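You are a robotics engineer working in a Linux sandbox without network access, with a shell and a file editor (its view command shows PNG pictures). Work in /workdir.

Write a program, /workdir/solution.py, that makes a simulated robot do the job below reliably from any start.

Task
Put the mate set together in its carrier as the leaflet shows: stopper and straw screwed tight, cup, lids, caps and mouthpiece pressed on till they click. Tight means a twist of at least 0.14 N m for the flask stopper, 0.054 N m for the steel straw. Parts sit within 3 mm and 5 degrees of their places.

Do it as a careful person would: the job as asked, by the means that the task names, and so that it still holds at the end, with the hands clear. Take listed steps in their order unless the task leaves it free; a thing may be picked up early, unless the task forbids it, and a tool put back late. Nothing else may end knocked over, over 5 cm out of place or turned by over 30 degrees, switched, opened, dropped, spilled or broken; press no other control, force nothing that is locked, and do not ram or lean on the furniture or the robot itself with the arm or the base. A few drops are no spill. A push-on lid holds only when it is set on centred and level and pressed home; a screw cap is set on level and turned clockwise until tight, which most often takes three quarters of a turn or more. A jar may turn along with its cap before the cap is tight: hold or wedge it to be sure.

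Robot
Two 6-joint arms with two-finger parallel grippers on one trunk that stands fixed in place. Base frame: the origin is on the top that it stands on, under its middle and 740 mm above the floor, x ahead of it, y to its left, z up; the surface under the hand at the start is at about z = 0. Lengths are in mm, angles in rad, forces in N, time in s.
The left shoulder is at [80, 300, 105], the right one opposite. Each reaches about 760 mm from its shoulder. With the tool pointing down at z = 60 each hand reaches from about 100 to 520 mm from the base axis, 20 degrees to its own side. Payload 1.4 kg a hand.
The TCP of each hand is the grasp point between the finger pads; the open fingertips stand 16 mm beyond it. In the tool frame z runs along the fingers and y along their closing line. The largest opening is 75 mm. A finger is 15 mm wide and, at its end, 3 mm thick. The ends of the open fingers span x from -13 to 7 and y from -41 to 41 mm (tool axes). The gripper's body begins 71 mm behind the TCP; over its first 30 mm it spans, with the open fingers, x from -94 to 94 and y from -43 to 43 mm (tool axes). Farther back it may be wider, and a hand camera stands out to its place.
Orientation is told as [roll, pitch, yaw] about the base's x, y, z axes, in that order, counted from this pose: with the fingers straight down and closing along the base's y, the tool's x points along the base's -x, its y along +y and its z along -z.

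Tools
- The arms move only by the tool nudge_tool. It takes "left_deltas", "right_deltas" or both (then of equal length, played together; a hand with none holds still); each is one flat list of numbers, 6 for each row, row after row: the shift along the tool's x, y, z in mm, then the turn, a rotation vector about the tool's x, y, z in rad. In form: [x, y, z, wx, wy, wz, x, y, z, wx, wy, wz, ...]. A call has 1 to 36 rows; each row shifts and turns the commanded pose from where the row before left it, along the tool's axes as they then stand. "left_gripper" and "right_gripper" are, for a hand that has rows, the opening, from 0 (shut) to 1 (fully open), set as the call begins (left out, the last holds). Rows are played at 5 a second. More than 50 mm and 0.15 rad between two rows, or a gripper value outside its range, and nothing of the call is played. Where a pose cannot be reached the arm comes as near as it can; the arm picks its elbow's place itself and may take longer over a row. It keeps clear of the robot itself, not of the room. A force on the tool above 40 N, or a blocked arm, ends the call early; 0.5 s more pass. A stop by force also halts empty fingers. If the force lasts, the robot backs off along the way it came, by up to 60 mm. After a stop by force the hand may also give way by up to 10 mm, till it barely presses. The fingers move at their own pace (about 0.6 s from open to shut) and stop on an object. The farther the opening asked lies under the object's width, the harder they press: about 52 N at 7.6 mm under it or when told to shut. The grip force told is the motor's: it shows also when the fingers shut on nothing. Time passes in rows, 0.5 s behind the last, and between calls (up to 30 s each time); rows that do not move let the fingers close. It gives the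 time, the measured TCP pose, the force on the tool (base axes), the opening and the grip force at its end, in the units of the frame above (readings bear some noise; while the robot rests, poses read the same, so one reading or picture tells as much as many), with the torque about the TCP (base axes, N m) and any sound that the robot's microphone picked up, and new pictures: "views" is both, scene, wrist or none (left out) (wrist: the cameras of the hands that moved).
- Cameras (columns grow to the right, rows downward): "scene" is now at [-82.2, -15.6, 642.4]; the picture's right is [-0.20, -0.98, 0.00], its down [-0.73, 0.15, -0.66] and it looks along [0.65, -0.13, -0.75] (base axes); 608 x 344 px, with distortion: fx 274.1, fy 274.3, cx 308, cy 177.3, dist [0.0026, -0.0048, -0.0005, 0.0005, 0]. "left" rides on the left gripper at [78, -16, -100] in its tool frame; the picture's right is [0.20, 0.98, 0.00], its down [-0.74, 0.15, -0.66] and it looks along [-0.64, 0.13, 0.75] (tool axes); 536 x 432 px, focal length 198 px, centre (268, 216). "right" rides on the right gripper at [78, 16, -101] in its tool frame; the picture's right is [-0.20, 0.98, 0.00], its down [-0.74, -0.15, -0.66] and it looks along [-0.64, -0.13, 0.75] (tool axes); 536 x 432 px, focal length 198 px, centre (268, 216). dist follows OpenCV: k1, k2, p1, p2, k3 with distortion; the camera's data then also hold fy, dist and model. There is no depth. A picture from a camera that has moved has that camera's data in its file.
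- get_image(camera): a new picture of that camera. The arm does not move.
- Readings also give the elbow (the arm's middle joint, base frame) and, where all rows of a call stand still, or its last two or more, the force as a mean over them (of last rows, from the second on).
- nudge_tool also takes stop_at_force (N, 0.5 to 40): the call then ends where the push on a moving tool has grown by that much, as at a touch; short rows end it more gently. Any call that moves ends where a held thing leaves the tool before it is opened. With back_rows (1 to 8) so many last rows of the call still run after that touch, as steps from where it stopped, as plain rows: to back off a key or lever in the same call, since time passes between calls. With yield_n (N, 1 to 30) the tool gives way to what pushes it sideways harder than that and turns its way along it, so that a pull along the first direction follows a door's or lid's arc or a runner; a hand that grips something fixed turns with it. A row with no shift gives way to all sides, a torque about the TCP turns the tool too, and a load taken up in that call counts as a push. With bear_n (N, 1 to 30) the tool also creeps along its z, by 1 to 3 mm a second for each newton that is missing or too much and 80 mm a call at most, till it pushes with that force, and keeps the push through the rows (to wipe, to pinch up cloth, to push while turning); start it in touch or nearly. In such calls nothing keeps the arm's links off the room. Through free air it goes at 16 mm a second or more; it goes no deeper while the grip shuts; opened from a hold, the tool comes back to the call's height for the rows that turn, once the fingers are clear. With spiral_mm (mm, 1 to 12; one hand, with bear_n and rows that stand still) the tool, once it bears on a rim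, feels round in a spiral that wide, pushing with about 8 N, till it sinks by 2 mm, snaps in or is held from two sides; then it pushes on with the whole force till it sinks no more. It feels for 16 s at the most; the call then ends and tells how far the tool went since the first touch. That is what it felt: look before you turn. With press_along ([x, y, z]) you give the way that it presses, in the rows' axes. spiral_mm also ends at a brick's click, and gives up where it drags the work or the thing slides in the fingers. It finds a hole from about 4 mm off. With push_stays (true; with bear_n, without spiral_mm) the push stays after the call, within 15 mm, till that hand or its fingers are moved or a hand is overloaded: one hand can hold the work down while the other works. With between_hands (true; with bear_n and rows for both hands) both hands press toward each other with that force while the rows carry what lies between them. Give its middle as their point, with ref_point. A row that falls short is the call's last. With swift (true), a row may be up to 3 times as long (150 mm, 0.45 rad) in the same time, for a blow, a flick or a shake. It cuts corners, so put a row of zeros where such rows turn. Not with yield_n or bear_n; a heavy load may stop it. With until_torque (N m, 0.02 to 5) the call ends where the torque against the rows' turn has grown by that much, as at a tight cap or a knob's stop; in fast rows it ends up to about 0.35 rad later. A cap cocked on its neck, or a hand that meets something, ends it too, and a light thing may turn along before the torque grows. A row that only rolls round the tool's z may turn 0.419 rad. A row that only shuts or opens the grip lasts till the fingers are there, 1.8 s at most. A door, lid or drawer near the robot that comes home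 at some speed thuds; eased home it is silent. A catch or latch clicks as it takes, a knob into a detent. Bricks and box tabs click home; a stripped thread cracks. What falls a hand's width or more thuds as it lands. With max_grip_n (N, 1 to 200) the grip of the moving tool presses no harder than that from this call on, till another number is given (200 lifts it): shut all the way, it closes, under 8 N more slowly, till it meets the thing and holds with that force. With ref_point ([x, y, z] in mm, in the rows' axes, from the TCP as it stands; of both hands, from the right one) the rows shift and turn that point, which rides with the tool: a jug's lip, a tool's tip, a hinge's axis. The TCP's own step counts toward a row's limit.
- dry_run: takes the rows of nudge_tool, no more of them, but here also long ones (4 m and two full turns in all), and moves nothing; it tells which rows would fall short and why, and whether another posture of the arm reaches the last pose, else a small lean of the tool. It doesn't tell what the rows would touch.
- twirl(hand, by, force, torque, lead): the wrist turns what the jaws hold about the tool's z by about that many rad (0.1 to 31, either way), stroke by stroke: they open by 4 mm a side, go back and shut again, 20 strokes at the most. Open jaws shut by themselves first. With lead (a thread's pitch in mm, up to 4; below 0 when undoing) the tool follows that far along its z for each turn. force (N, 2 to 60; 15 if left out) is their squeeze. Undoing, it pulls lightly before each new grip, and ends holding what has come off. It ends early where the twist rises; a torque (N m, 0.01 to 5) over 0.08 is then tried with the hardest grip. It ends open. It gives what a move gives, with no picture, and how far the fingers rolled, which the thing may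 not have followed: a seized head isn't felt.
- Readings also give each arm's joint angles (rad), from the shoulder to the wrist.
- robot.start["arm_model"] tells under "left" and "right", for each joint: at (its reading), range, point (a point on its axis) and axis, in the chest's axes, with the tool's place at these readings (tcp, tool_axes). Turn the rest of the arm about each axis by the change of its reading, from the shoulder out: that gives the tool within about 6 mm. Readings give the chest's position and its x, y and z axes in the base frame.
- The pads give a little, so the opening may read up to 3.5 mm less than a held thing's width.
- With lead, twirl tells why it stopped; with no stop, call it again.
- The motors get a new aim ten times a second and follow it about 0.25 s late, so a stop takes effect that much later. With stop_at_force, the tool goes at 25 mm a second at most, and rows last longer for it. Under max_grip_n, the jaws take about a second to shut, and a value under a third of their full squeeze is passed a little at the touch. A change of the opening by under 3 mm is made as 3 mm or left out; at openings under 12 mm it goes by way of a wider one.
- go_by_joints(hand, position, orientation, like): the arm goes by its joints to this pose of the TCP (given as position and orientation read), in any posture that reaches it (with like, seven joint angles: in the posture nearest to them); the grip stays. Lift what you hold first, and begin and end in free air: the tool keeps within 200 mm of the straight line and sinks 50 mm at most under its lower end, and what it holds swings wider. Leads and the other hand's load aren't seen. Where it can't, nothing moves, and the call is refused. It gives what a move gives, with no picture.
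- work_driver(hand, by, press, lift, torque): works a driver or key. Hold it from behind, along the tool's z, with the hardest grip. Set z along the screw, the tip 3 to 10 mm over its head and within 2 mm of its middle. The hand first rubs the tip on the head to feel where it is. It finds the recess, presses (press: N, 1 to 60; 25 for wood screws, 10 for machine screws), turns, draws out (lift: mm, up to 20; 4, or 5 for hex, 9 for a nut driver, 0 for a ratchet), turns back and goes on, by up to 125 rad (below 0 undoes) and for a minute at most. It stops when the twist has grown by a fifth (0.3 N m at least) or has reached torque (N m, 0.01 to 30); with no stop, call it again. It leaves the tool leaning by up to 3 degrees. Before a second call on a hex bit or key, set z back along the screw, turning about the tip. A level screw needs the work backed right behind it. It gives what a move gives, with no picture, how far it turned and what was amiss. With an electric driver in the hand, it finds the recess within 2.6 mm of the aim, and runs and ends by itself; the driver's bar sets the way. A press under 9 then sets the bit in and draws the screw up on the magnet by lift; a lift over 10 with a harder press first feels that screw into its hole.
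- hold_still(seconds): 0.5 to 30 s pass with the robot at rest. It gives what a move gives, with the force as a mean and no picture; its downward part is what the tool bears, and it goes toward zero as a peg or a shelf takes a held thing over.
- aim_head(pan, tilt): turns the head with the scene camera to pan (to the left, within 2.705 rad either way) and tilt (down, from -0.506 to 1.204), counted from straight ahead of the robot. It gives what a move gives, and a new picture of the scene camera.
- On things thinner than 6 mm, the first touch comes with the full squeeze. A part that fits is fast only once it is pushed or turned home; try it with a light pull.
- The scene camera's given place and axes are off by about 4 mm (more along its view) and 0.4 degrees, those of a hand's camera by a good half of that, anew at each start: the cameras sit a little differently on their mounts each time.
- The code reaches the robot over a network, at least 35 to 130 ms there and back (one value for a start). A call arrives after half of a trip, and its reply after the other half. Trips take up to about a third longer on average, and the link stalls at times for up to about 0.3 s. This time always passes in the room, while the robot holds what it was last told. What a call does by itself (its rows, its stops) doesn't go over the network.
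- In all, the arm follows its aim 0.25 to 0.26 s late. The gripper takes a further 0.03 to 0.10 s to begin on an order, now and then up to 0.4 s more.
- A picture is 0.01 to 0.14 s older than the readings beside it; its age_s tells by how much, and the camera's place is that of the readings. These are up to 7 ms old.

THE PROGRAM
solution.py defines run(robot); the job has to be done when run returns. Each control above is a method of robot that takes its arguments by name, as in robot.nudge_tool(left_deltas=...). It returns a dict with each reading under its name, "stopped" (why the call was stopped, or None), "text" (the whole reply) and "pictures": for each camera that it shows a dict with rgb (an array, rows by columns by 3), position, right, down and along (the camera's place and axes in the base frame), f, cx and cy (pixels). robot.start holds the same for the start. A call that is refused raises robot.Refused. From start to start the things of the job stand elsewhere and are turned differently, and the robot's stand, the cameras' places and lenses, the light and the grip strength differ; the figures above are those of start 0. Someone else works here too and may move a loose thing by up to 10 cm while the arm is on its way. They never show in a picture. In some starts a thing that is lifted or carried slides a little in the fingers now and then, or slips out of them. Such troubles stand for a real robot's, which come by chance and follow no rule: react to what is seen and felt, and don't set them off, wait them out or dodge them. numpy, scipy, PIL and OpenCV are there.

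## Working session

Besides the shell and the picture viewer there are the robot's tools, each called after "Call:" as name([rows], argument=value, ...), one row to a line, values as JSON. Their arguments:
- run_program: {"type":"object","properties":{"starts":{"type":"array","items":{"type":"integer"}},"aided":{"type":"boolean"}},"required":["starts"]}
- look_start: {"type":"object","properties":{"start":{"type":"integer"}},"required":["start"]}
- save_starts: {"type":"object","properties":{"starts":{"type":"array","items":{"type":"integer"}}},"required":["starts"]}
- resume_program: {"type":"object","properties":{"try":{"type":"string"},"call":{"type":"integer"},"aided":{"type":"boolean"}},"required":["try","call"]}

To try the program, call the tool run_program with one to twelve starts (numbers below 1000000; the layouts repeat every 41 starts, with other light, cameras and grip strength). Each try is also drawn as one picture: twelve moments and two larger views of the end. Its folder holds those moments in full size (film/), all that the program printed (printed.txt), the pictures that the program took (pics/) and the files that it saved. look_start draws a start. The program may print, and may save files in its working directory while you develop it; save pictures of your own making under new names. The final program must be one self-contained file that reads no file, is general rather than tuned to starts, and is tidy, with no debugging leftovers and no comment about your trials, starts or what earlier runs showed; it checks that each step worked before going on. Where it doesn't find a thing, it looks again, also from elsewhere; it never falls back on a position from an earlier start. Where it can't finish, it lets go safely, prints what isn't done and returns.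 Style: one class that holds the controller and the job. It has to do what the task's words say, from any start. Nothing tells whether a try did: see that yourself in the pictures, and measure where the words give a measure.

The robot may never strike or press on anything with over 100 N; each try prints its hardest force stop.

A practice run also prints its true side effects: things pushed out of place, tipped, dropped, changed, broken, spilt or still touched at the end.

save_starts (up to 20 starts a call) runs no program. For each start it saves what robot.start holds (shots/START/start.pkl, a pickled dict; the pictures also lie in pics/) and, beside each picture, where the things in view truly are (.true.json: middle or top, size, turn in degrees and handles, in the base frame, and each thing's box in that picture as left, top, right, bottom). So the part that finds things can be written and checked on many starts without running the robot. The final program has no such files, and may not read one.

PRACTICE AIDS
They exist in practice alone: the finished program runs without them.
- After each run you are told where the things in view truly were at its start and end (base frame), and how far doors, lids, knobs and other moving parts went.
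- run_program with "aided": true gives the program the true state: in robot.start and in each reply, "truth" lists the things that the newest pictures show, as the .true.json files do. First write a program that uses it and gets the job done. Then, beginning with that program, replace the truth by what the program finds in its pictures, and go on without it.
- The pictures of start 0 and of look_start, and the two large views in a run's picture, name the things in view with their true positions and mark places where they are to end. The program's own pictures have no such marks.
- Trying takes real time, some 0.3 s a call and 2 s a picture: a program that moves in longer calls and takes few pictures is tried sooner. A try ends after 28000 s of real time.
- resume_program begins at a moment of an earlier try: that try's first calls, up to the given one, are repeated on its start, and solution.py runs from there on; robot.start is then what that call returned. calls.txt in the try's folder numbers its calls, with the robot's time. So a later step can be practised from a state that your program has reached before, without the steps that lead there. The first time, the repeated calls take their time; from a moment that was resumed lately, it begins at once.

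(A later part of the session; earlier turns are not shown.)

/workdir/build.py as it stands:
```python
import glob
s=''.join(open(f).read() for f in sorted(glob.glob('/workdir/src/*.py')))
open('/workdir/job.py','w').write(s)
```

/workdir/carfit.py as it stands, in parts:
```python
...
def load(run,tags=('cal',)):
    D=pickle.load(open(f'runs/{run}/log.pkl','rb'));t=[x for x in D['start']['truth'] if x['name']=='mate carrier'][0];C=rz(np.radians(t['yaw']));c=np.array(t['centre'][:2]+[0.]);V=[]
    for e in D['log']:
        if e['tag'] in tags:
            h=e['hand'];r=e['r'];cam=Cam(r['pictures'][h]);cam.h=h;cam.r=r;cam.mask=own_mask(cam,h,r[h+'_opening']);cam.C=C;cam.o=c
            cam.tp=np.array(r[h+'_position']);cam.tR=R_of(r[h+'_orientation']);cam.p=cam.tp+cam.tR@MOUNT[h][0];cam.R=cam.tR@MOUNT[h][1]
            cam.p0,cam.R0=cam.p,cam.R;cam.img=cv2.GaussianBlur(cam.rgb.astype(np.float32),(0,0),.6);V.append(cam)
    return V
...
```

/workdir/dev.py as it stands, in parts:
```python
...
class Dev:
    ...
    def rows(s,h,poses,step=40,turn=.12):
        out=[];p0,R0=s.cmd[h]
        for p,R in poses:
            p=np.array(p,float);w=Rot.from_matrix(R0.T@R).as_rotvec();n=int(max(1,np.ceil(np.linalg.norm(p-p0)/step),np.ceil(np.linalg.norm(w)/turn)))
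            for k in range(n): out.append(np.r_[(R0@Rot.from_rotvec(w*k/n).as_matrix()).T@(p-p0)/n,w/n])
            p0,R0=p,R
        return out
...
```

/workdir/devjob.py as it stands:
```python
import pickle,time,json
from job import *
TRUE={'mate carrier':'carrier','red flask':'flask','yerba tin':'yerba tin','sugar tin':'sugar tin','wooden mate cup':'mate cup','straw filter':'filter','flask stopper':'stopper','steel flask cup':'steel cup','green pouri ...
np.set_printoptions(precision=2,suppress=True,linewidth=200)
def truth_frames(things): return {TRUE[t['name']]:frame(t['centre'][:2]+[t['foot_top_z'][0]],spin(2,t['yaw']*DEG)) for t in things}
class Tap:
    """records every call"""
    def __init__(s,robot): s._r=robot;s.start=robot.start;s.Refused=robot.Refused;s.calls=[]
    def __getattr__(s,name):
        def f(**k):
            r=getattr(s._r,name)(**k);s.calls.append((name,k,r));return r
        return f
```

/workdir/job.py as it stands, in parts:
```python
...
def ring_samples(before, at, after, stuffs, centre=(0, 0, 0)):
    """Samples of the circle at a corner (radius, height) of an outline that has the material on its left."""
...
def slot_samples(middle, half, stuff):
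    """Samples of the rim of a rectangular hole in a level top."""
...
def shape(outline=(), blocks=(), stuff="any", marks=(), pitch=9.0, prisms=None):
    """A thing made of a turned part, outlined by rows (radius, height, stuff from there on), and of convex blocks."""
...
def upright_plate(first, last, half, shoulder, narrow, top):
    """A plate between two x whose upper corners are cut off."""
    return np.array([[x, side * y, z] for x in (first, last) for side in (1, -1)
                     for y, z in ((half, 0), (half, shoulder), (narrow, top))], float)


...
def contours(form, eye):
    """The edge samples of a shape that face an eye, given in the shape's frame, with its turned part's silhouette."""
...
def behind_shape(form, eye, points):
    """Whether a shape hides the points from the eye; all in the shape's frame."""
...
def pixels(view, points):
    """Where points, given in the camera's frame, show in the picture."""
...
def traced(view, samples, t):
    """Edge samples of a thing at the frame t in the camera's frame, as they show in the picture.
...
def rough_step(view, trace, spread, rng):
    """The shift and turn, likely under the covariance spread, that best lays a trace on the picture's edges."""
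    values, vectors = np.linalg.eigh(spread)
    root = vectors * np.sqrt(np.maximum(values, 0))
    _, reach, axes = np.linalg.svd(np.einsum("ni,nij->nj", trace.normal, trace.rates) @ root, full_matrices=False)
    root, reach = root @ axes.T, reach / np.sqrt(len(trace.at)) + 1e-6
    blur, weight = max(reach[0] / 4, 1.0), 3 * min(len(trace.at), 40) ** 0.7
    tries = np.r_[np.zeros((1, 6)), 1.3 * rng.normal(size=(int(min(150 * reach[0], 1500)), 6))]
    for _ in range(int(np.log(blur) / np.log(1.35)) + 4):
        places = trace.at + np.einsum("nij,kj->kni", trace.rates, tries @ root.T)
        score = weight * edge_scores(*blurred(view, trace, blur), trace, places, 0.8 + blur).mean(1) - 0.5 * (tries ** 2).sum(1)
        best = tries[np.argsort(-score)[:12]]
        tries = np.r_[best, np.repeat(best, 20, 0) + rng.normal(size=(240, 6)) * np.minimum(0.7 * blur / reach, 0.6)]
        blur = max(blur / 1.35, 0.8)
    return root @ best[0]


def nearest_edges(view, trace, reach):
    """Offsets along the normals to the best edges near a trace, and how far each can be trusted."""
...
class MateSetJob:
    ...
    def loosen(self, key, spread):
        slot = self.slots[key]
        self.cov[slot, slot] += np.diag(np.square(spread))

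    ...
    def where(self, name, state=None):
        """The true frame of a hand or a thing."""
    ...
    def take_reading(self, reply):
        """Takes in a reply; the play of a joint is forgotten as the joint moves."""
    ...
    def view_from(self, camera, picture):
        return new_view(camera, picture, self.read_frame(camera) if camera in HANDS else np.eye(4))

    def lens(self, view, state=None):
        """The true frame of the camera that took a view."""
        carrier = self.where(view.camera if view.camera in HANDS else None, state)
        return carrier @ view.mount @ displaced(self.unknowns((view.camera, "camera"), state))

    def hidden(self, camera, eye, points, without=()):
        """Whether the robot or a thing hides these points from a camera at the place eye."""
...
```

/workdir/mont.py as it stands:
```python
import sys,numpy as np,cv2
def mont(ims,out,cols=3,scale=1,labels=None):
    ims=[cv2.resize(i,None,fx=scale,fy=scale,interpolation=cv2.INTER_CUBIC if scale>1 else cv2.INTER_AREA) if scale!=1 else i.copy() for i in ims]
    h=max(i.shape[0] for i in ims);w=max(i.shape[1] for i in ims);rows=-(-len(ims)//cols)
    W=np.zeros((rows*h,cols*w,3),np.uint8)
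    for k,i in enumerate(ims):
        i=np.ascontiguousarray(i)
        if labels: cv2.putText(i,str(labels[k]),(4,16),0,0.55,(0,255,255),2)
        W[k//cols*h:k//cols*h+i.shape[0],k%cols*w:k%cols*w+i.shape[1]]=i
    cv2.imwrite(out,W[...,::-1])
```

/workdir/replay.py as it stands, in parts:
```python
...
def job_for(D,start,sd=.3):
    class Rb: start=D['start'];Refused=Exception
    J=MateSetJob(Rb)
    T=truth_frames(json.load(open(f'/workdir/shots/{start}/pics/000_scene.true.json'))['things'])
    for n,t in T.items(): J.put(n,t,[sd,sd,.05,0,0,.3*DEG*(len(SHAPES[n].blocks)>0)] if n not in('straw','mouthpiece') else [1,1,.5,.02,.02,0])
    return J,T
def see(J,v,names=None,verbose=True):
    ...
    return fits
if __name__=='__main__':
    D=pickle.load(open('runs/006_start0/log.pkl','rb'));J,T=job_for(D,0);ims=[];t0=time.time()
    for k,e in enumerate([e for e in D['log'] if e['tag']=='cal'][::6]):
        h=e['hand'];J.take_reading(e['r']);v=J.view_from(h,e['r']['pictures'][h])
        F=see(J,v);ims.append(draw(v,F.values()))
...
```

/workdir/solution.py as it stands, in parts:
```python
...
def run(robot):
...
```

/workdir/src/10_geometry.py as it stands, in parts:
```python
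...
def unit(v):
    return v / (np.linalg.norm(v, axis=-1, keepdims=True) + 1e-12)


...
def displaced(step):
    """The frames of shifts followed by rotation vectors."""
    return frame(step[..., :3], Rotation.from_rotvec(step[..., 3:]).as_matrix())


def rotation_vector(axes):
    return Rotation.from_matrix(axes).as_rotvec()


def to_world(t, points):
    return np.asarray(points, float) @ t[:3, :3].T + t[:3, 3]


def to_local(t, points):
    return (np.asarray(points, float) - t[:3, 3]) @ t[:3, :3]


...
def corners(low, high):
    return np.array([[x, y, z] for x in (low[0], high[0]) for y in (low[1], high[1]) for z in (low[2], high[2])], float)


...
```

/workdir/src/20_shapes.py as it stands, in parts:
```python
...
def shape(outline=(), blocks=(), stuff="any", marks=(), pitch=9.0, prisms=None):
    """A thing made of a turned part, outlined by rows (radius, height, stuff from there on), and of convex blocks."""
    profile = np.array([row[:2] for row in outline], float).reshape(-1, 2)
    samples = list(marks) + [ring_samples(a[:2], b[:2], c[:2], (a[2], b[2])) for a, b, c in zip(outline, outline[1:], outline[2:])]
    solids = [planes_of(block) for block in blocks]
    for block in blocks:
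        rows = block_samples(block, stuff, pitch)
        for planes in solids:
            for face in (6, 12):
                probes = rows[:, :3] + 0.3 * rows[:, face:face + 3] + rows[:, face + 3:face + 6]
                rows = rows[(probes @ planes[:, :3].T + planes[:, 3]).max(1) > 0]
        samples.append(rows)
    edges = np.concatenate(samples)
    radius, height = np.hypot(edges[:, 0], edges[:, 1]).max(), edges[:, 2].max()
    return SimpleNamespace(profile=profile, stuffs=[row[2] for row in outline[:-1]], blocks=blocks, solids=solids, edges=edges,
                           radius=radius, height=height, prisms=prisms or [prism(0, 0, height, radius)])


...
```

View /workdir/v/a.png

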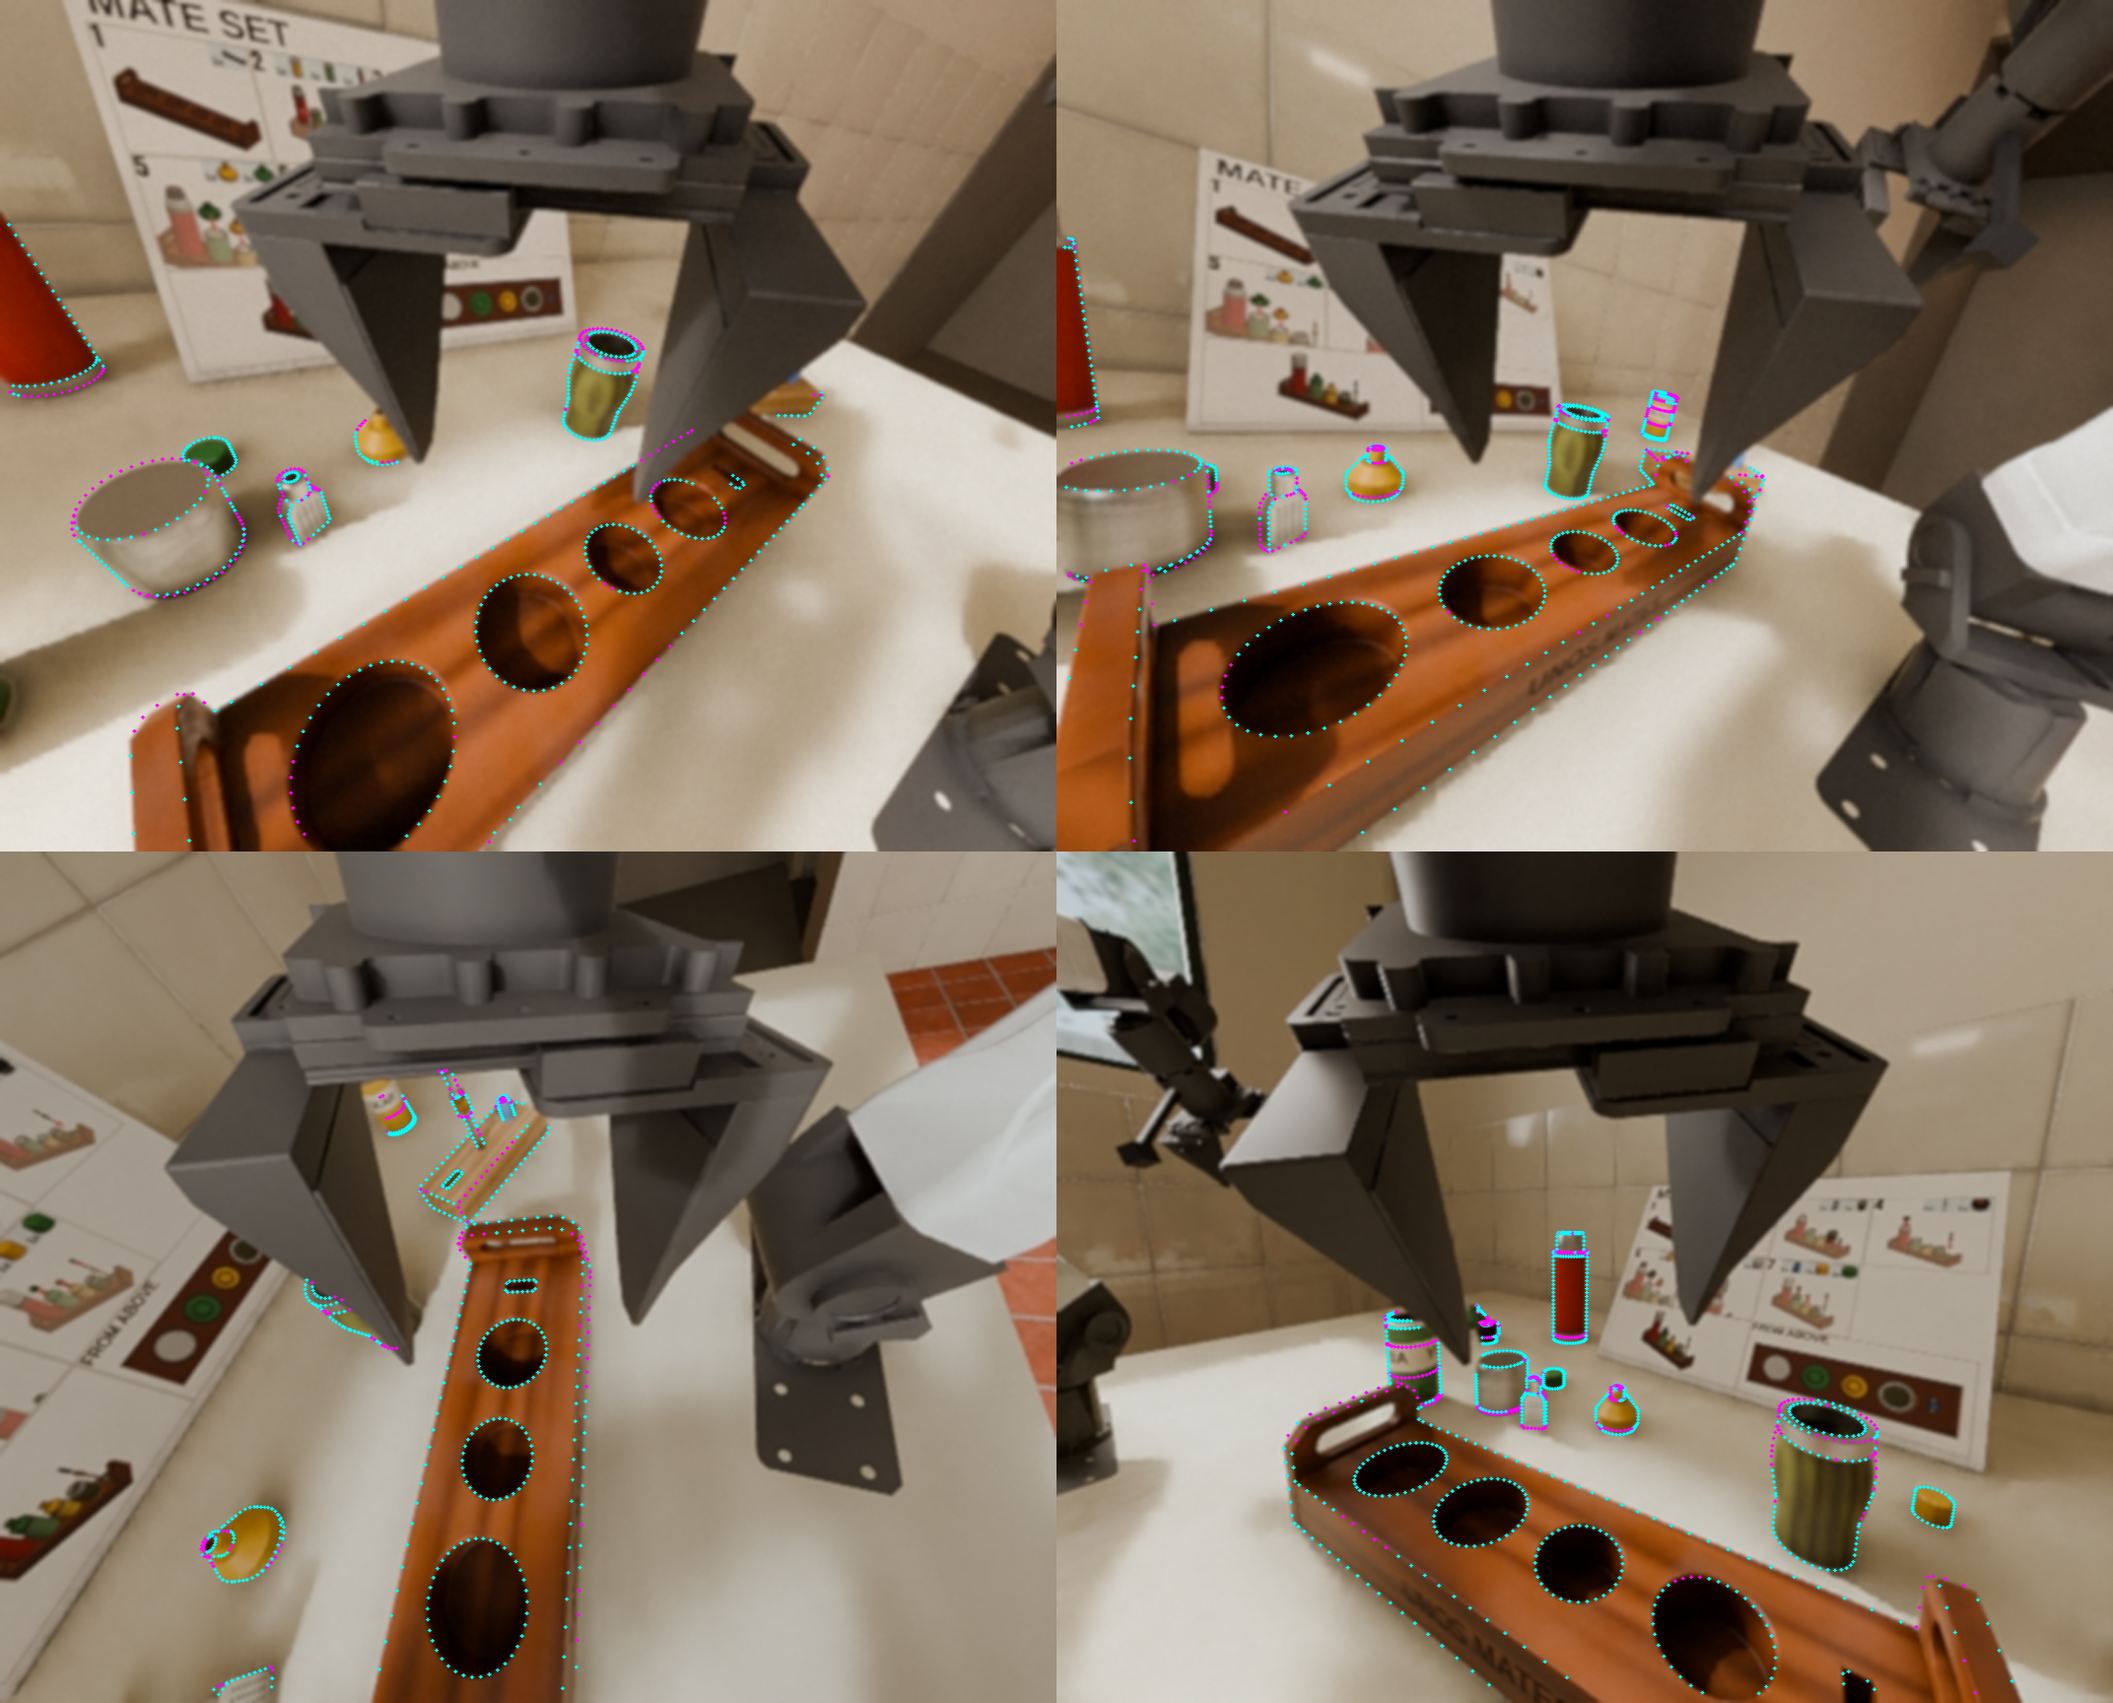

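```bash
cd /workdir; cat > shapes.txt <<'E'
carrier = shape(blocks=[corners([-(a:=~171), -(w:=~48), 0], [a, w, (d:=~35)])] + [upright_plate(a * s, b * s, w, c, e, f) for b,c,e,f in [(~182,~61,~35.5,~73)] for s in (1, -1)], marks=[ring_samples((r + 1, d), (r, d), (r, 0), ("teak", "any"), (x, 0, 0)) for x, r in [(~-124.6,~30),(~-46,~28),(~24.3,~23),(~92.8,~25.5)]] + [slot_samples([~147, 0, d], [~5.1, ~12.1], "teak")], stuff="teak", pitch=11)
holder = shape(blocks=[corners([-(a:=~30), -(b:=~75), 0], [a, b, (d:=~30)])], stuff="pine", marks=[slot_samples([0, ~50, d], [~5.1, ~12.1], "pine")])
flask = shape([(0, 0, "steel"), ((r:=~29), 0, "steel"), (r, ~10, "red"), (r, ~148, "steel"), (r, (z:=~154), "steel"), ((n:=~23), z, "steel"), (n, ~183, "steel"), (~21, (h:=~185), "steel"), ((i:=~17), h, "mirror"), (i, 150, "any"), (0, 150)])
yerba tin = shape([(0, 0, "steel"), ((r:=~27), 0, "steel"), (r, ~3, "green"), (r, ~36, "white"), (r, ~71, "green"), (r, ~92, "steel"), (r, (h:=~100), "steel"), ((i:=~24), h, "mirror"), (i, 80, "any"), (0, 80)])
sugar tin = shape([(0, 0, "steel"), ((r:=~22), 0, "steel"), (r, ~3, "yellow"), (r, ~26, "white"), (r, ~54, "yellow"), (r, ~70, "steel"), (r, (h:=~78), "steel"), ((i:=~19), h, "mirror"), (i, 58, "any"), (0, 58)])
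mate cup = shape([(0, 0, "olive"), (~24, 0, "olive"), (~24, 12, "olive"), (~24, 24, "olive"), (~26, 36, "olive"), (~28.5, 48, "olive"), (~29, 60, "olive"), (~27, ~76, "steel"), (~27, (h:=~88), "steel"), ((i:=~21), h, "mirror"), (i, 30, "any"), (0, 30)])
filter = shape([(0, (z:=~38), "steel"), ((r:=~7), z, "steel"), (r, ~51.2, "steel"), (~6.3, (h:=~52), "steel"), ((i:=~3.8), h, "black"), (i, 42, "black"), (0, 42)], blocks=[upright_plate(-(t:=~4.2), t, ~11.5, ~31, ~7, z)], stuff="steel", pitch=4)
stopper = shape([(0, 0, "black"), ((p:=~15), 0, "black"), (p, (z:=~12), "black"), ((r:=~19), z, "black"), (r, ~28, "black"), (~18, (h:=~30), "black"), ((i:=~8), h, "red"), (i, h+.6, "red"), (0, h+.6)])
steel cup = shape([(0, 0, "black"), ((r:=~29), 0, "black"), (r, ~3, "steel"), (r, ~49, "steel"), (~26.5, (h:=~53), "mirror"), (0, h)])
green lid = shape([(0, 0, "green"), (23.5, 0, "green"), (23.5, (z:=~6), "green"), ((r:=~27), z, "green"), (r, ~16, "green"), (~14.5, (k:=~30), "green"), ((s:=~9.5), k, "green"), (s, (h:=~41)-1, "green"), (s - 1, h, "green"), ((i:=~7), h, "any"), (i, 25, "any"), (0, 25)])
yellow lid = shape([(0, 0, "yellow"), (18.5, 0, "yellow"), (18.5, (z:=~6), "yellow"), ((r:=~22), z, "yellow"), (r, ~16, "yellow"), (~12, (k:=~30), "yellow"), ((s:=~7), k, "yellow"), (s, (h:=~41)-1, "yellow"), (s - 1, h, "yellow"), ((i:=~4.5), h, "any"), (i, 25, "any"), (0, 25)])
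green cap = shape([(0, 0, "green"), ((r:=~13.25), 0, "green"), (r, (h:=~17)-1.5, "green"), (r - 1.5, h, "green"), (0, h)])
yellow cap = shape([(0, 0, "yellow"), ((r:=~10.75), 0, "yellow"), (r, (h:=~17)-1.5, "yellow"), (r - 1.5, h, "yellow"), (0, h)])
straw = shape([(0, 0, "steel"), ((r:=~4), 0, "steel"), (r, ~62, "brass"), ((b:=~7.5), ~66, "brass"), (b, ~80, "brass"), (r, ~84, "steel"), (r, (z:=~111), "brass"), ((c:=~6), z, "brass"), (c, (y:=~114), "brass"), (r, y, "steel"), (r, (h:=~128), "steel"), (0, h)])
mouthpiece = shape([(0, 0, "blue"), ((r:=~7), 0, "blue"), (r, ~15, "blue"), (~5.3, (h:=~24), "blue"), ((i:=~1.8), h, "any"), (i, 18, "any"), (0, 18)])
E
cat > ba_prep.py <<'E'
from replay import *
V=[]
for run,start,tags in(('006_start0',0,None),('008_start0',0,None),('006_start25',25,None)):
    D=pickle.load(open(f'runs/{run}/log.pkl','rb'))
    if run!='008_start0': J,T=job_for(D,start)
    for k,e in enumerate(D['log']):
        h=e['hand']
        if run[:3]=='006' and (e['tag']!='cal' or k%2): continue
        J.take_reading(e['r']);v=J.view_from(h,e['r']['pictures'][h]);J.loosen((h,'play'),PLAY)
        F=see(J,v,verbose=run[:3]=='008')
        V.append(dict(start=start,tag=e['tag'],hand=h,r=e['r'],cam=J.lens(v),mean=J.mean.copy(),names=[n for n,f in F.items() if f.support>.3]))
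pickle.dump(V,open('ba_views.pkl','wb'))
E
python ba_prep.py | cut -c1-150 | head -50
cat > ba.py <<'E'
from replay import *
import re,job
src=dict(l.strip().split(' = ',1) for l in open(sys.argv[1]) if l.strip())
pat=re.compile(r'~(-?[\d.]+)')
P0={n:np.array([float(x) for x in pat.findall(s)]) for n,s in src.items()};P={n:p.copy() for n,p in P0.items()}
def text(n,p,fmt='%.6f'):
    it=iter(p);return pat.sub(lambda m:fmt%next(it),src[n])
def build(n,p): return eval(text(n,p,'(%.6f)'),dict(vars(job)))
V=pickle.load(open('ba_views.pkl','rb'));Js={}
for st in {v['start'] for v in V}: Js[st]=job_for(pickle.load(open(f'runs/006_start{st}/log.pkl','rb')),st)
idx={};N=0
for n in P: idx[n]=np.arange(N,N+len(P[n]));N+=len(P[n])
for st in Js:
    for n in P: idx[st,n]=np.arange(N,N+6);N+=6
idx['bias']=np.array([N]);N+=1
X=np.zeros(N);sd=np.full(N,3.);sd[-1]=.3
for st in Js:
    for n in P: sd[idx[st,n]]=[.35,.35,.01,1e-5,1e-5,.3*DEG] if n not in('straw','mouthpiece') else [1,1,.01,.02,.02,1e-5]
for v in V: v['cam0']=v['cam'].copy()
def setup(v):
    J,T=Js[v['start']];J.take_reading(v['r']);J.mean=v['mean'].copy()
    for n in P: J.mean[J.slots[n]]=X[idx[v['start'],n]]
    return J,J.view_from(v['hand'],v['r']['pictures'][v['hand']])
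for it,reach in enumerate([4,3,3,2,2][:int(sys.argv[2])]):
    forms={n:[build(n,P[n]+(np.arange(len(P[n]))==k)*1e-3) for k in range(-1,len(P[n]))] for n in P}
    for n in P: SHAPES[n]=forms[n][0]
    H=np.diag(1/sd**2);g=-X/sd**2;back=[];stat={n:[] for n in P}
    for v in V:
        J,view=setup(v);rows=[]
        for n in v['names']:
            if n not in P: continue
            t=J.where(n);seen=np.linalg.inv(v['cam'])@t;eye=np.linalg.inv(seen)[:3,3]
            if np.linalg.norm(eye)>450: continue
            S=[contours(f,eye) for f in forms[n]];s0=S[0];S=[s if len(s)==len(s0) else s0 for s in S]
            pts=s0[:,:3]+.3*unit(s0[:,6:9]+s0[:,12:15]);ah=to_world(seen,pts);at=pixels(view,ah)
            ok=(ah[:,2]>25)&(at>4).all(1)&(at<view.size-5).all(1)&~behind_shape(forms[n][0],eye,pts)
            ok[ok]=~J.hidden(v['hand'],v['cam'][:3,3],to_world(t,pts[ok]),[n])
            if ok.sum()<8: continue
            tr=traced(view,s0[ok],seen);off,trust=nearest_edges(view,tr,reach);nr=np.einsum('ni,nij->nj',tr.normal,tr.rates)
            A=np.zeros((len(off),N+6));A[:,idx[n]]=np.stack([np.sum(nr[:,:3]*(s[ok,:3]-s0[ok,:3]),1)/1e-3 for s in S[1:]],1);A[:,idx[v['start'],n]]=nr
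            ow=(tr.stuffs[:,0]==0)*1.-(tr.stuffs[:,1]==0);A[:,N-1]=ow;off=off-ow*X[-1]
            nc=nr[:,:3]@seen[:3,:3].T;A[:,N:N+3]=-nc;A[:,N+3:]=-np.cross(to_world(seen,s0[ok,:3]),nc)
            w=trust/(1+(off/(reach*.4))**2)**2*min(1,(200/np.linalg.norm(eye))**2)/.5**2;rows.append((A,off,w));stat[n]+=list(np.abs(off[trust>.3]))
        if not rows: back.append(None);continue
        A,off,w=(np.concatenate(x) for x in zip(*rows));h=A.T*w@A;b=A.T*w@off
        d=np.linalg.inv(v['cam0'])@v['cam'];pr=1/np.array([1.5]*3+[.4*DEG]*3)**2;h[N:,N:]+=np.diag(pr);b[N:]-=pr*np.r_[d[:3,3],rotation_vector(d[:3,:3])]
        K=np.linalg.solve(h[N:,N:],np.c_[h[N:,:N],b[N:]]);H+=h[:N,:N]-h[:N,N:]@K[:,:N];g+=b[:N]-h[:N,N:]@K[:,N];back.append(K)
    dx=np.linalg.solve(H,g);X+=dx
    for n in P: P[n]=P0[n]+X[idx[n]]
    for v,K in zip(V,back):
        if K is not None: v['cam']=v['cam']@displaced(K[:,N]-K[:,:N]@dx)
    print(it,'bias %.2f'%X[-1],' '.join('%s %.2f'%(n[:8],np.median(s)) for n,s in stat.items() if s),flush=True)
open('shapes_fit.txt','w').write(''.join('%s = %s\n'%(n,text(n,P[n],'~%.2f')) for n in P))
for n in P: print(n,P[n],X[idx[0,n]][:2])
pickle.dump(dict(cams=[v['cam'] for v in V],T={st:{n:Js[st][1][n]@displaced(X[idx[st,n]]) for n in P} for st in Js}),open('ba_out.pkl','wb'))
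E
time python ba.py shapes.txt 5
```

```text
sugar ti:90/0.38/1.1
sugar ti:127/0.35/0.8
sugar ti:164/0.44/1.0 carrier:15/0.72/1.1 holder:59/0.72/1.4 straw:116/0.55/4.2
carrier:12/0.62/1.9 holder:52/0.90/2.6 straw:107/0.56/2.4 mate cup:147/0.69/0.8 sugar ti:183/0.54/0.7 mouthpie:48/0.81/2.0 flask:90/0.73/1.0 steel cu:
holder:22/0.97/0.9 straw:115/0.62/2.4 sugar ti:175/0.49/0.9 mouthpie:49/0.83/0.6
holder:57/0.86/0.7 mate cup:151/0.53/2.2 straw:106/0.60/1.1 sugar ti:160/0.47/0.8 flask:43/0.66/3.1 mouthpie:48/0.87/0.7 yellow l:10/0.57/1.3 yellow c
straw:29/0.74/1.3
holder:20/0.86/0.6 straw:14/0.49/0.4 sugar ti:166/0.46/1.4 mouthpie:49/0.82/1.8
holder:22/0.83/0.4 straw:61/0.49/1.7 sugar ti:125/0.43/1.1 mouthpie:56/0.85/1.9
holder:25/0.96/0.8 straw:38/0.47/1.6 sugar ti:179/0.48/0.6 mouthpie:50/0.90/1.1
carrier:162/0.22/1.7 mate cup:111/0.48/2.0 flask:90/0.66/0.3 yerba ti:154/0.54/3.0 steel cu:51/0.41/2.0 filter:83/0.58/1.9
mate cup:115/0.40/1.4 sugar ti:181/0.54/1.0
carrier:122/0.61/1.7 mate cup:112/0.27/2.3 yellow l:59/0.64/2.8 yerba ti:95/0.66/3.4 steel cu:95/0.38/1.3 filter:83/0.59/1.0 stopper:12/0.93/1.0 green
holder:98/0.81/1.6 yellow c:36/0.94/2.2 sugar ti:136/0.51/1.2 straw:42/0.51/0.8 mouthpie:22/1.00/0.4
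holder:77/0.82/0.9 yellow c:35/0.96/1.0 sugar ti:132/0.55/1.4 straw:46/0.53/0.8 mouthpie:35/0.70/0.7
holder:48/0.86/1.0 sugar ti:63/0.49/0.6 yellow c:35/0.95/0.5
yellow l:68/0.50/1.2 steel cu:65/0.80/0.9 flask:141/0.74/1.4 filter:53/0.49/0.8 green ca:39/0.93/2.0 green li:86/0.32/1.2 stopper:94/0.53/0.8
yellow l:79/0.54/1.1 steel cu:37/0.86/0.8 flask:29/0.65/1.1 green ca:40/0.97/0.7 green li:81/0.49/1.3 stopper:95/0.54/0.8
yellow l:73/0.75/1.8 steel cu:53/0.93/1.7 flask:36/0.73/1.7 filter:20/0.47/0.3 green ca:38/1.00/1.2 green li:78/0.52/0.7 stopper:94/0.67/2.3
carrier:63/0.37/0.5 filter:69/0.59/1.6 steel cu:63/0.75/2.3 yerba ti:147/0.45/2.2 flask:46/0.70/2.4 green li:28/0.06/0.2 stopper:50/0.42/1.7
steel cu:47/0.75/1.5 filter:69/0.73/2.0 flask:86/0.60/1.2 mate cup:15/0.68/3.4 yellow l:97/0.63/1.2 green ca:26/0.99/1.3 yellow c:33/0.75/1.3
carrier:87/0.66/1.1 steel cu:23/0.54/1.0 filter:69/0.79/0.9 yellow l:96/0.66/1.7 mate cup:60/0.75/0.8 holder:55/0.82/1.6 green ca:22/0.78/1.8 straw:10
steel cu:55/0.87/1.3 yerba ti:32/0.52/1.9 green ca:8/0.88/1.3 green li:81/0.45/1.3 stopper:94/0.53/1.2
steel cu:64/0.77/2.2 flask:74/0.73/2.6 filter:66/0.76/1.0 yellow l:80/0.73/0.8 mate cup:22/0.70/1.1 sugar ti:173/0.51/1.6 yellow c:37/0.82/1.1
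steel cu:67/0.71/2.0 flask:40/0.72/1.2 filter:53/0.77/1.7 yellow l:89/0.64/0.8 green ca:20/0.91/1.2 green li:94/0.54/0.7 stopper:95/0.73/2.5
flask:56/0.60/0.8 steel cu:50/0.61/3.5 yerba ti:104/0.44/1.0 green ca:33/0.63/3.8 green li:89/0.50/4.6 stopper:94/0.49/1.0
flask:100/0.64/2.5 steel cu:63/0.61/3.6 yerba ti:77/0.44/1.5 green ca:39/0.69/4.1 green li:23/0.11/0.3 stopper:94/0.45/1.4
flask:94/0.68/2.2 yellow l:95/0.62/4.7 green ca:37/0.88/3.4
carrier:147/0.67/3.1 steel cu:28/0.81/2.9 filter:73/0.77/1.2 yellow l:68/0.55/2.2 mate cup:67/0.90/1.7 holder:58/0.67/0.4 sugar ti:54/0.61/0.1 straw:1
carrier:112/0.73/2.1 steel cu:31/0.71/2.0 filter:67/0.66/0.9 yellow l:81/0.60/0.7 mate cup:55/0.86/1.2 holder:53/0.55/0.1 straw:88/0.39/1.1 mouthpie:5
carrier:235/0.74/2.8 filter:81/0.51/3.7 yellow l:95/0.60/1.6 mate cup:54/0.66/1.3 holder:44/0.70/0.6 straw:34/0.55/1.0 yellow c:14/0.97/1.2 mouthpie:5
steel cu:61/0.87/2.7 carrier:277/0.47/1.4 filter:29/0.60/0.6 yellow l:64/0.59/1.7 mate cup:67/0.90/0.6 green ca:14/1.00/1.0 holder:21/0.20/0.4 sugar t
steel cu:57/0.67/2.4 filter:12/0.55/0.6 flask:123/0.46/3.7 yellow l:10/0.56/2.3 green ca:19/0.97/3.5 green li:88/0.41/1.2 stopper:94/0.63/2.8
steel cu:55/0.63/2.3 flask:65/0.61/2.6 filter:68/0.74/2.9 yellow l:90/0.65/0.9 green ca:16/1.00/1.6 stopper:8/0.53/1.5 yellow c:18/0.82/1.8
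carrier:125/0.58/1.9 steel cu:12/0.88/1.2 green ca:31/0.97/1.8 yellow l:100/0.61/0.7 filter:34/0.69/2.1 mate cup:78/0.87/1.3 holder:18/0.85/0.2 sugar 
carrier:167/0.43/2.5 steel cu:34/0.76/1.2 green ca:39/0.93/1.2 yellow l:74/0.62/0.5 filter:51/0.57/3.1 mate cup:26/0.72/0.4 holder:16/0.95/1.3 sugar t
flask:38/0.77/2.1 green ca:37/0.29/0.6 stopper:23/0.59/5.0
yerba ti:128/0.44/2.4 carrier:67/0.67/1.8 steel cu:59/0.84/1.3 mate cup:72/0.88/2.3 yellow l:32/0.49/0.9 green ca:39/1.00/2.2 sugar ti:67/0.61/0.1 str
yerba ti:133/0.41/1.7 steel cu:63/0.75/1.2 flask:56/0.73/2.2 green li:42/0.54/1.2
yerba ti:179/0.49/2.3 steel cu:102/0.70/1.6 flask:33/0.79/1.2 green li:45/0.60/2.2 stopper:93/0.83/1.6 green ca:15/0.87/0.4
flask:122/0.73/1.9
flask:156/0.61/2.7
flask:64/0.56/2.0
flask:60/0.61/2.8 stopper:85/0.34/4.2 green li:75/0.27/2.5
flask:82/0.78/1.7 stopper:88/0.14/2.6 green li:68/0.12/0.7
flask:74/0.72/2.1 green li:34/0.13/0.4 stopper:75/0.53/5.5 green ca:26/1.00/5.7 sugar ti:127/0.59/2.6
green li:62/0.55/2.5
green li:78/0.59/2.0 flask:88/0.62/4.3 stopper:41/0.61/0.9
green li:74/0.63/2.0
0 bias -0.09 carrier 0.56 holder 0.73 flask 1.23 yerba ti 1.38 sugar ti 1.01 mate cup 0.60 filter 1.00 stopper 0.64 steel cu 0.64 green li 1.25 yellow l 0.82 green ca 0.49 yellow c 0.51 straw 1.35 mouthpie 1.14
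1 bias -0.10 carrier 0.28 holder 0.32 flask 0.51 yerba ti 0.93 sugar ti 0.64 mate cup 0.34 filter 0.64 stopper 0.37 steel cu 0.33 green li 0.62 yellow l 0.45 green ca 0.23 yellow c 0.21 straw 0.69 mouthpie 0.22
2 bias -0.09 carrier 0.26 holder 0.26 flask 0.34 yerba ti 0.85 sugar ti 0.52 mate cup 0.32 filter 0.57 stopper 0.31 steel cu 0.28 green li 0.45 yellow l 0.42 green ca 0.22 yellow c 0.20 straw 0.46 mouthpie 0.17
3 bias -0.07 carrier 0.25 holder 0.25 flask 0.29 yerba ti 0.66 sugar ti 0.42 mate cup 0.31 filter 0.49 stopper 0.26 steel cu 0.27 green li 0.39 yellow l 0.37 green ca 0.21 yellow c 0.21 straw 0.36 mouthpie 0.16
4 bias -0.07 carrier 0.25 holder 0.24 flask 0.27 yerba ti 0.65 sugar ti 0.42 mate cup 0.31 filter 0.47 stopper 0.25 steel cu 0.26 green li 0.38 yellow l 0.36 green ca 0.21 yellow c 0.23 straw 0.34 mouthpie 0.16
carrier [ 171.27   47.66   35.78  182.23   58.59   35.88   72.53 -124.86   29.73  -46.35   27.68   24.36   22.67   92.82   25.32  146.85    5.07   12.06] [ 0.37 -0.05]
holder [29.8  74.33 29.33 49.96  5.46 12.46] [-0.17 -0.29]
flask [ 28.48  13.28 149.08 155.64  22.35 182.1   19.69 184.72  16.02] [-0.09 -0.55]
yerba tin [26.69  5.24 36.01 74.07 92.67 99.21 24.19] [-0.04 -0.18]
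sugar tin [21.7   6.09 25.23 54.65 71.34 77.33 19.16] [-0.44  0.33]
mate cup [23.24 23.27 23.54 26.57 28.   27.82 25.95 75.09 26.24 87.05 20.98] [0.63 0.61]
filter [37.76  6.97 49.84  6.25 51.37  3.84  3.92 11.08 29.93  6.44] [0.17 0.18]
stopper [14.97 12.52 18.51 26.17 17.23 29.84  8.16] [0.26 0.48]
steel cup [29.02  3.39 48.09 25.93 52.36] [-0.3   0.01]
green lid [ 5.7  26.5  16.32 13.87 28.21  9.34 39.71  7.11] [-0.12 -0.29]
yellow lid [ 5.78 21.69 15.49 11.78 28.    6.7  40.14  4.58] [0.26 0.18]
green cap [13.21 16.5 ] [ 0.19 -0.47]
yellow cap [10.78 16.88] [0.06 0.22]
straw [  3.92  62.57   7.09  69.58  80.68  83.25 111.51   5.69 114.53 126.75] [ 0.3  -0.25]
mouthpiece [ 6.75 16.08  5.04 23.82  1.61] [0.23 0.3 ]
real	0m40.690s
user	1m19.134s
sys	0m0.228s
```

```bash
cd /workdir; cat > ov.py <<'E'
from replay import *
import re,job
for l in open('shapes_fit.txt'):
    n,s=l.strip().split(' = ',1);SHAPES[n]=eval(s.replace('~',''),dict(vars(job)))
V=pickle.load(open('ba_views.pkl','rb'));O=pickle.load(open('ba_out.pkl','rb'))
def overlay(i,n,size=450,zc=None,half=None,dots=True):
    v=V[i];cam=O['cams'][i];t=O['T'][v['start']][n];S=SHAPES[n];p=v['r']['pictures'][v['hand']]
    c=to_world(t,[0,0,S.height/2] if zc is None else zc);half=half or max(S.height*.6,S.radius*1.4)
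    o=cam[:3,3];a=unit(c-o);r=unit(np.cross(a,UP));d=np.cross(a,r);g=(np.arange(size)-(size-1)/2)*2*half/size
    Y=to_local(cam,c+g[None,:,None]*r+g[:,None,None]*d);uv=(Y[...,:2]/Y[...,2:]*p['f']+[267.5,215.5]).astype(np.float32);im=cv2.remap(p['rgb'],uv,None,cv2.INTER_CUBIC)
    eye=to_local(t,o);E=contours(S,eye);E=E[~behind_shape(S,eye,E[:,:3]+.3*unit(E[:,6:9]+E[:,12:15]))]
    P=to_world(t,E[:,:3])-o;k=np.linalg.norm(c-o)/(P@a)
    for q in np.c_[P@r*k,P@d*k]*size/2/half+(size-1)/2:
        if dots: cv2.circle(im,tuple(np.round(q*16).astype(int)),20,(255,0,255),-1,cv2.LINE_AA,4)
    return im
def best(n,k=3,zc=None):
    L=[]
    for i,v in enumerate(V):
        t=O['T'][v['start']][n];Y=to_local(O['cams'][i],to_world(t,[[0,0,0],[0,0,SHAPES[n].height]] if zc is None else [zc]));uv=Y[:,:2]/Y[:,2:]*198
        if n in v['names'] and (Y[:,2]>0).all() and (abs(uv)<[240,190]).all() and uv[:,1].max()<0: L.append((np.linalg.norm(Y.mean(0)),i))
    return [i for _,i in sorted(L)[:k]]
if __name__=='__main__':
    I=[(i,n) for n in sys.argv[1:] for i in best(n)]
    mont([overlay(i,n) for i,n in I],'v/a.png',3,1,I)
E
python ov.py 'yerba tin' 'mate cup' 'green lid'
```

```text
(no output)
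```

View /workdir/v/a.png

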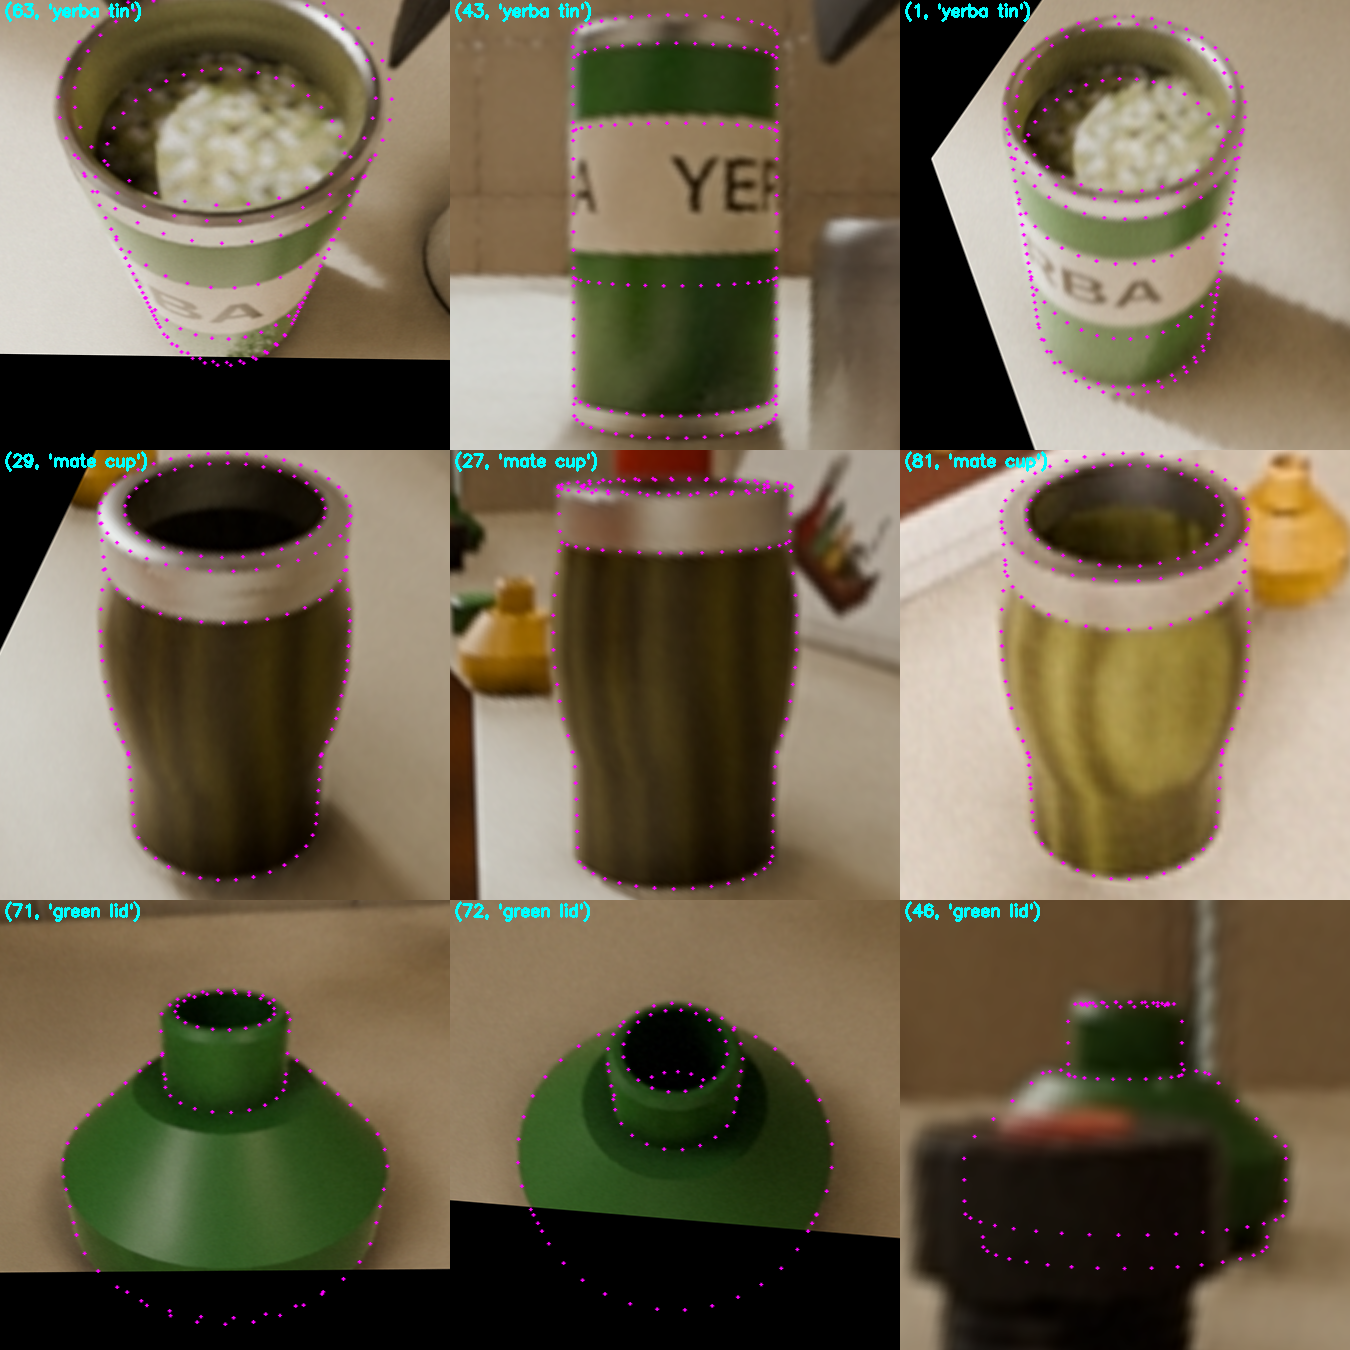

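```bash
cd /workdir; python - <<'E'
s=open('src/20_shapes.py').read()
s=s.replace('''    samples = list(marks) + [ring_samples(a[:2], b[:2], c[:2], (a[2], b[2])) for a, b, c in zip(outline, outline[1:], outline[2:])]
''','''    samples = list(marks) + [ring_samples(a[:2], b[:2], c[:2], (a[2], b[2]))
                             for a, b, c in zip(outline, outline[1:], outline[2:]) if b[2] != "any" or c[0] > 0]
''')
open('src/20_shapes.py','w').write(s)
s=open('shapes_fit.txt').read()
s=s.replace('~36.01, "white"','~43, "white"').replace('~74.07','~75.5').replace('~5.24','~3.5').replace('~92.67','~93.5').replace('~6.09','~3.5').replace('~25.23','~28').replace('(i, 42, "black")','(i, 42, "any")')
open('shapes.txt','w').write(s)
E
python build.py; python ba.py shapes.txt 5 | tail -16; python ov.py 'sugar tin' flask filter straw
```

```text
4 bias -0.05 carrier 0.24 holder 0.27 flask 0.25 yerba ti 0.46 sugar ti 0.39 mate cup 0.31 filter 0.48 stopper 0.25 steel cu 0.26 green li 0.35 yellow l 0.38 green ca 0.21 yellow c 0.24 straw 0.31 mouthpie 0.16
carrier [ 171.25   47.62   35.85  182.2    58.59   35.94   72.51 -124.85   29.76  -46.34   27.71   24.35   22.69   92.8    25.35  146.81    5.11   12.06] [ 0.34 -0.06]
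holder [29.74 74.28 29.37 49.9   5.46 12.46] [-0.19 -0.2 ]
flask [ 28.41  13.95 149.2  156.02  22.21 182.47  20.05 184.75  15.92] [ 0.03 -0.41]
yerba tin [26.67  5.32 43.43 75.85 93.07 99.05 23.99] [-0.1 -0.4]
sugar tin [21.52  6.01 29.15 55.15 71.36 77.19 19.37] [-0.32  0.24]
mate cup [23.18 23.23 23.51 26.49 28.04 27.8  25.88 75.03 26.18 86.93 20.91] [0.65 0.63]
filter [37.74  6.97 49.48  6.26 51.28  3.86  3.73 11.1  29.84  6.2 ] [0.19 0.13]
stopper [14.87 12.78 18.28 26.31 17.28 29.8   8.18] [0.16 0.28]
steel cup [29.01  3.42 47.93 25.91 52.37] [-0.27 -0.03]
green lid [ 5.98 26.3  16.43 14.29 27.8   9.26 39.63  7.07] [-0.13 -0.13]
yellow lid [ 5.63 21.66 15.43 11.82 27.86  6.66 40.05  4.58] [0.14 0.11]
green cap [13.22 16.47] [ 0.05 -0.48]
yellow cap [10.77 16.92] [0.04 0.21]
straw [  3.89  63.     7.08  69.76  81.    82.69 111.47   5.74 114.43 126.45] [ 0.25 -0.33]
mouthpiece [ 6.73 16.11  5.04 23.82  1.63] [0.16 0.24]
```

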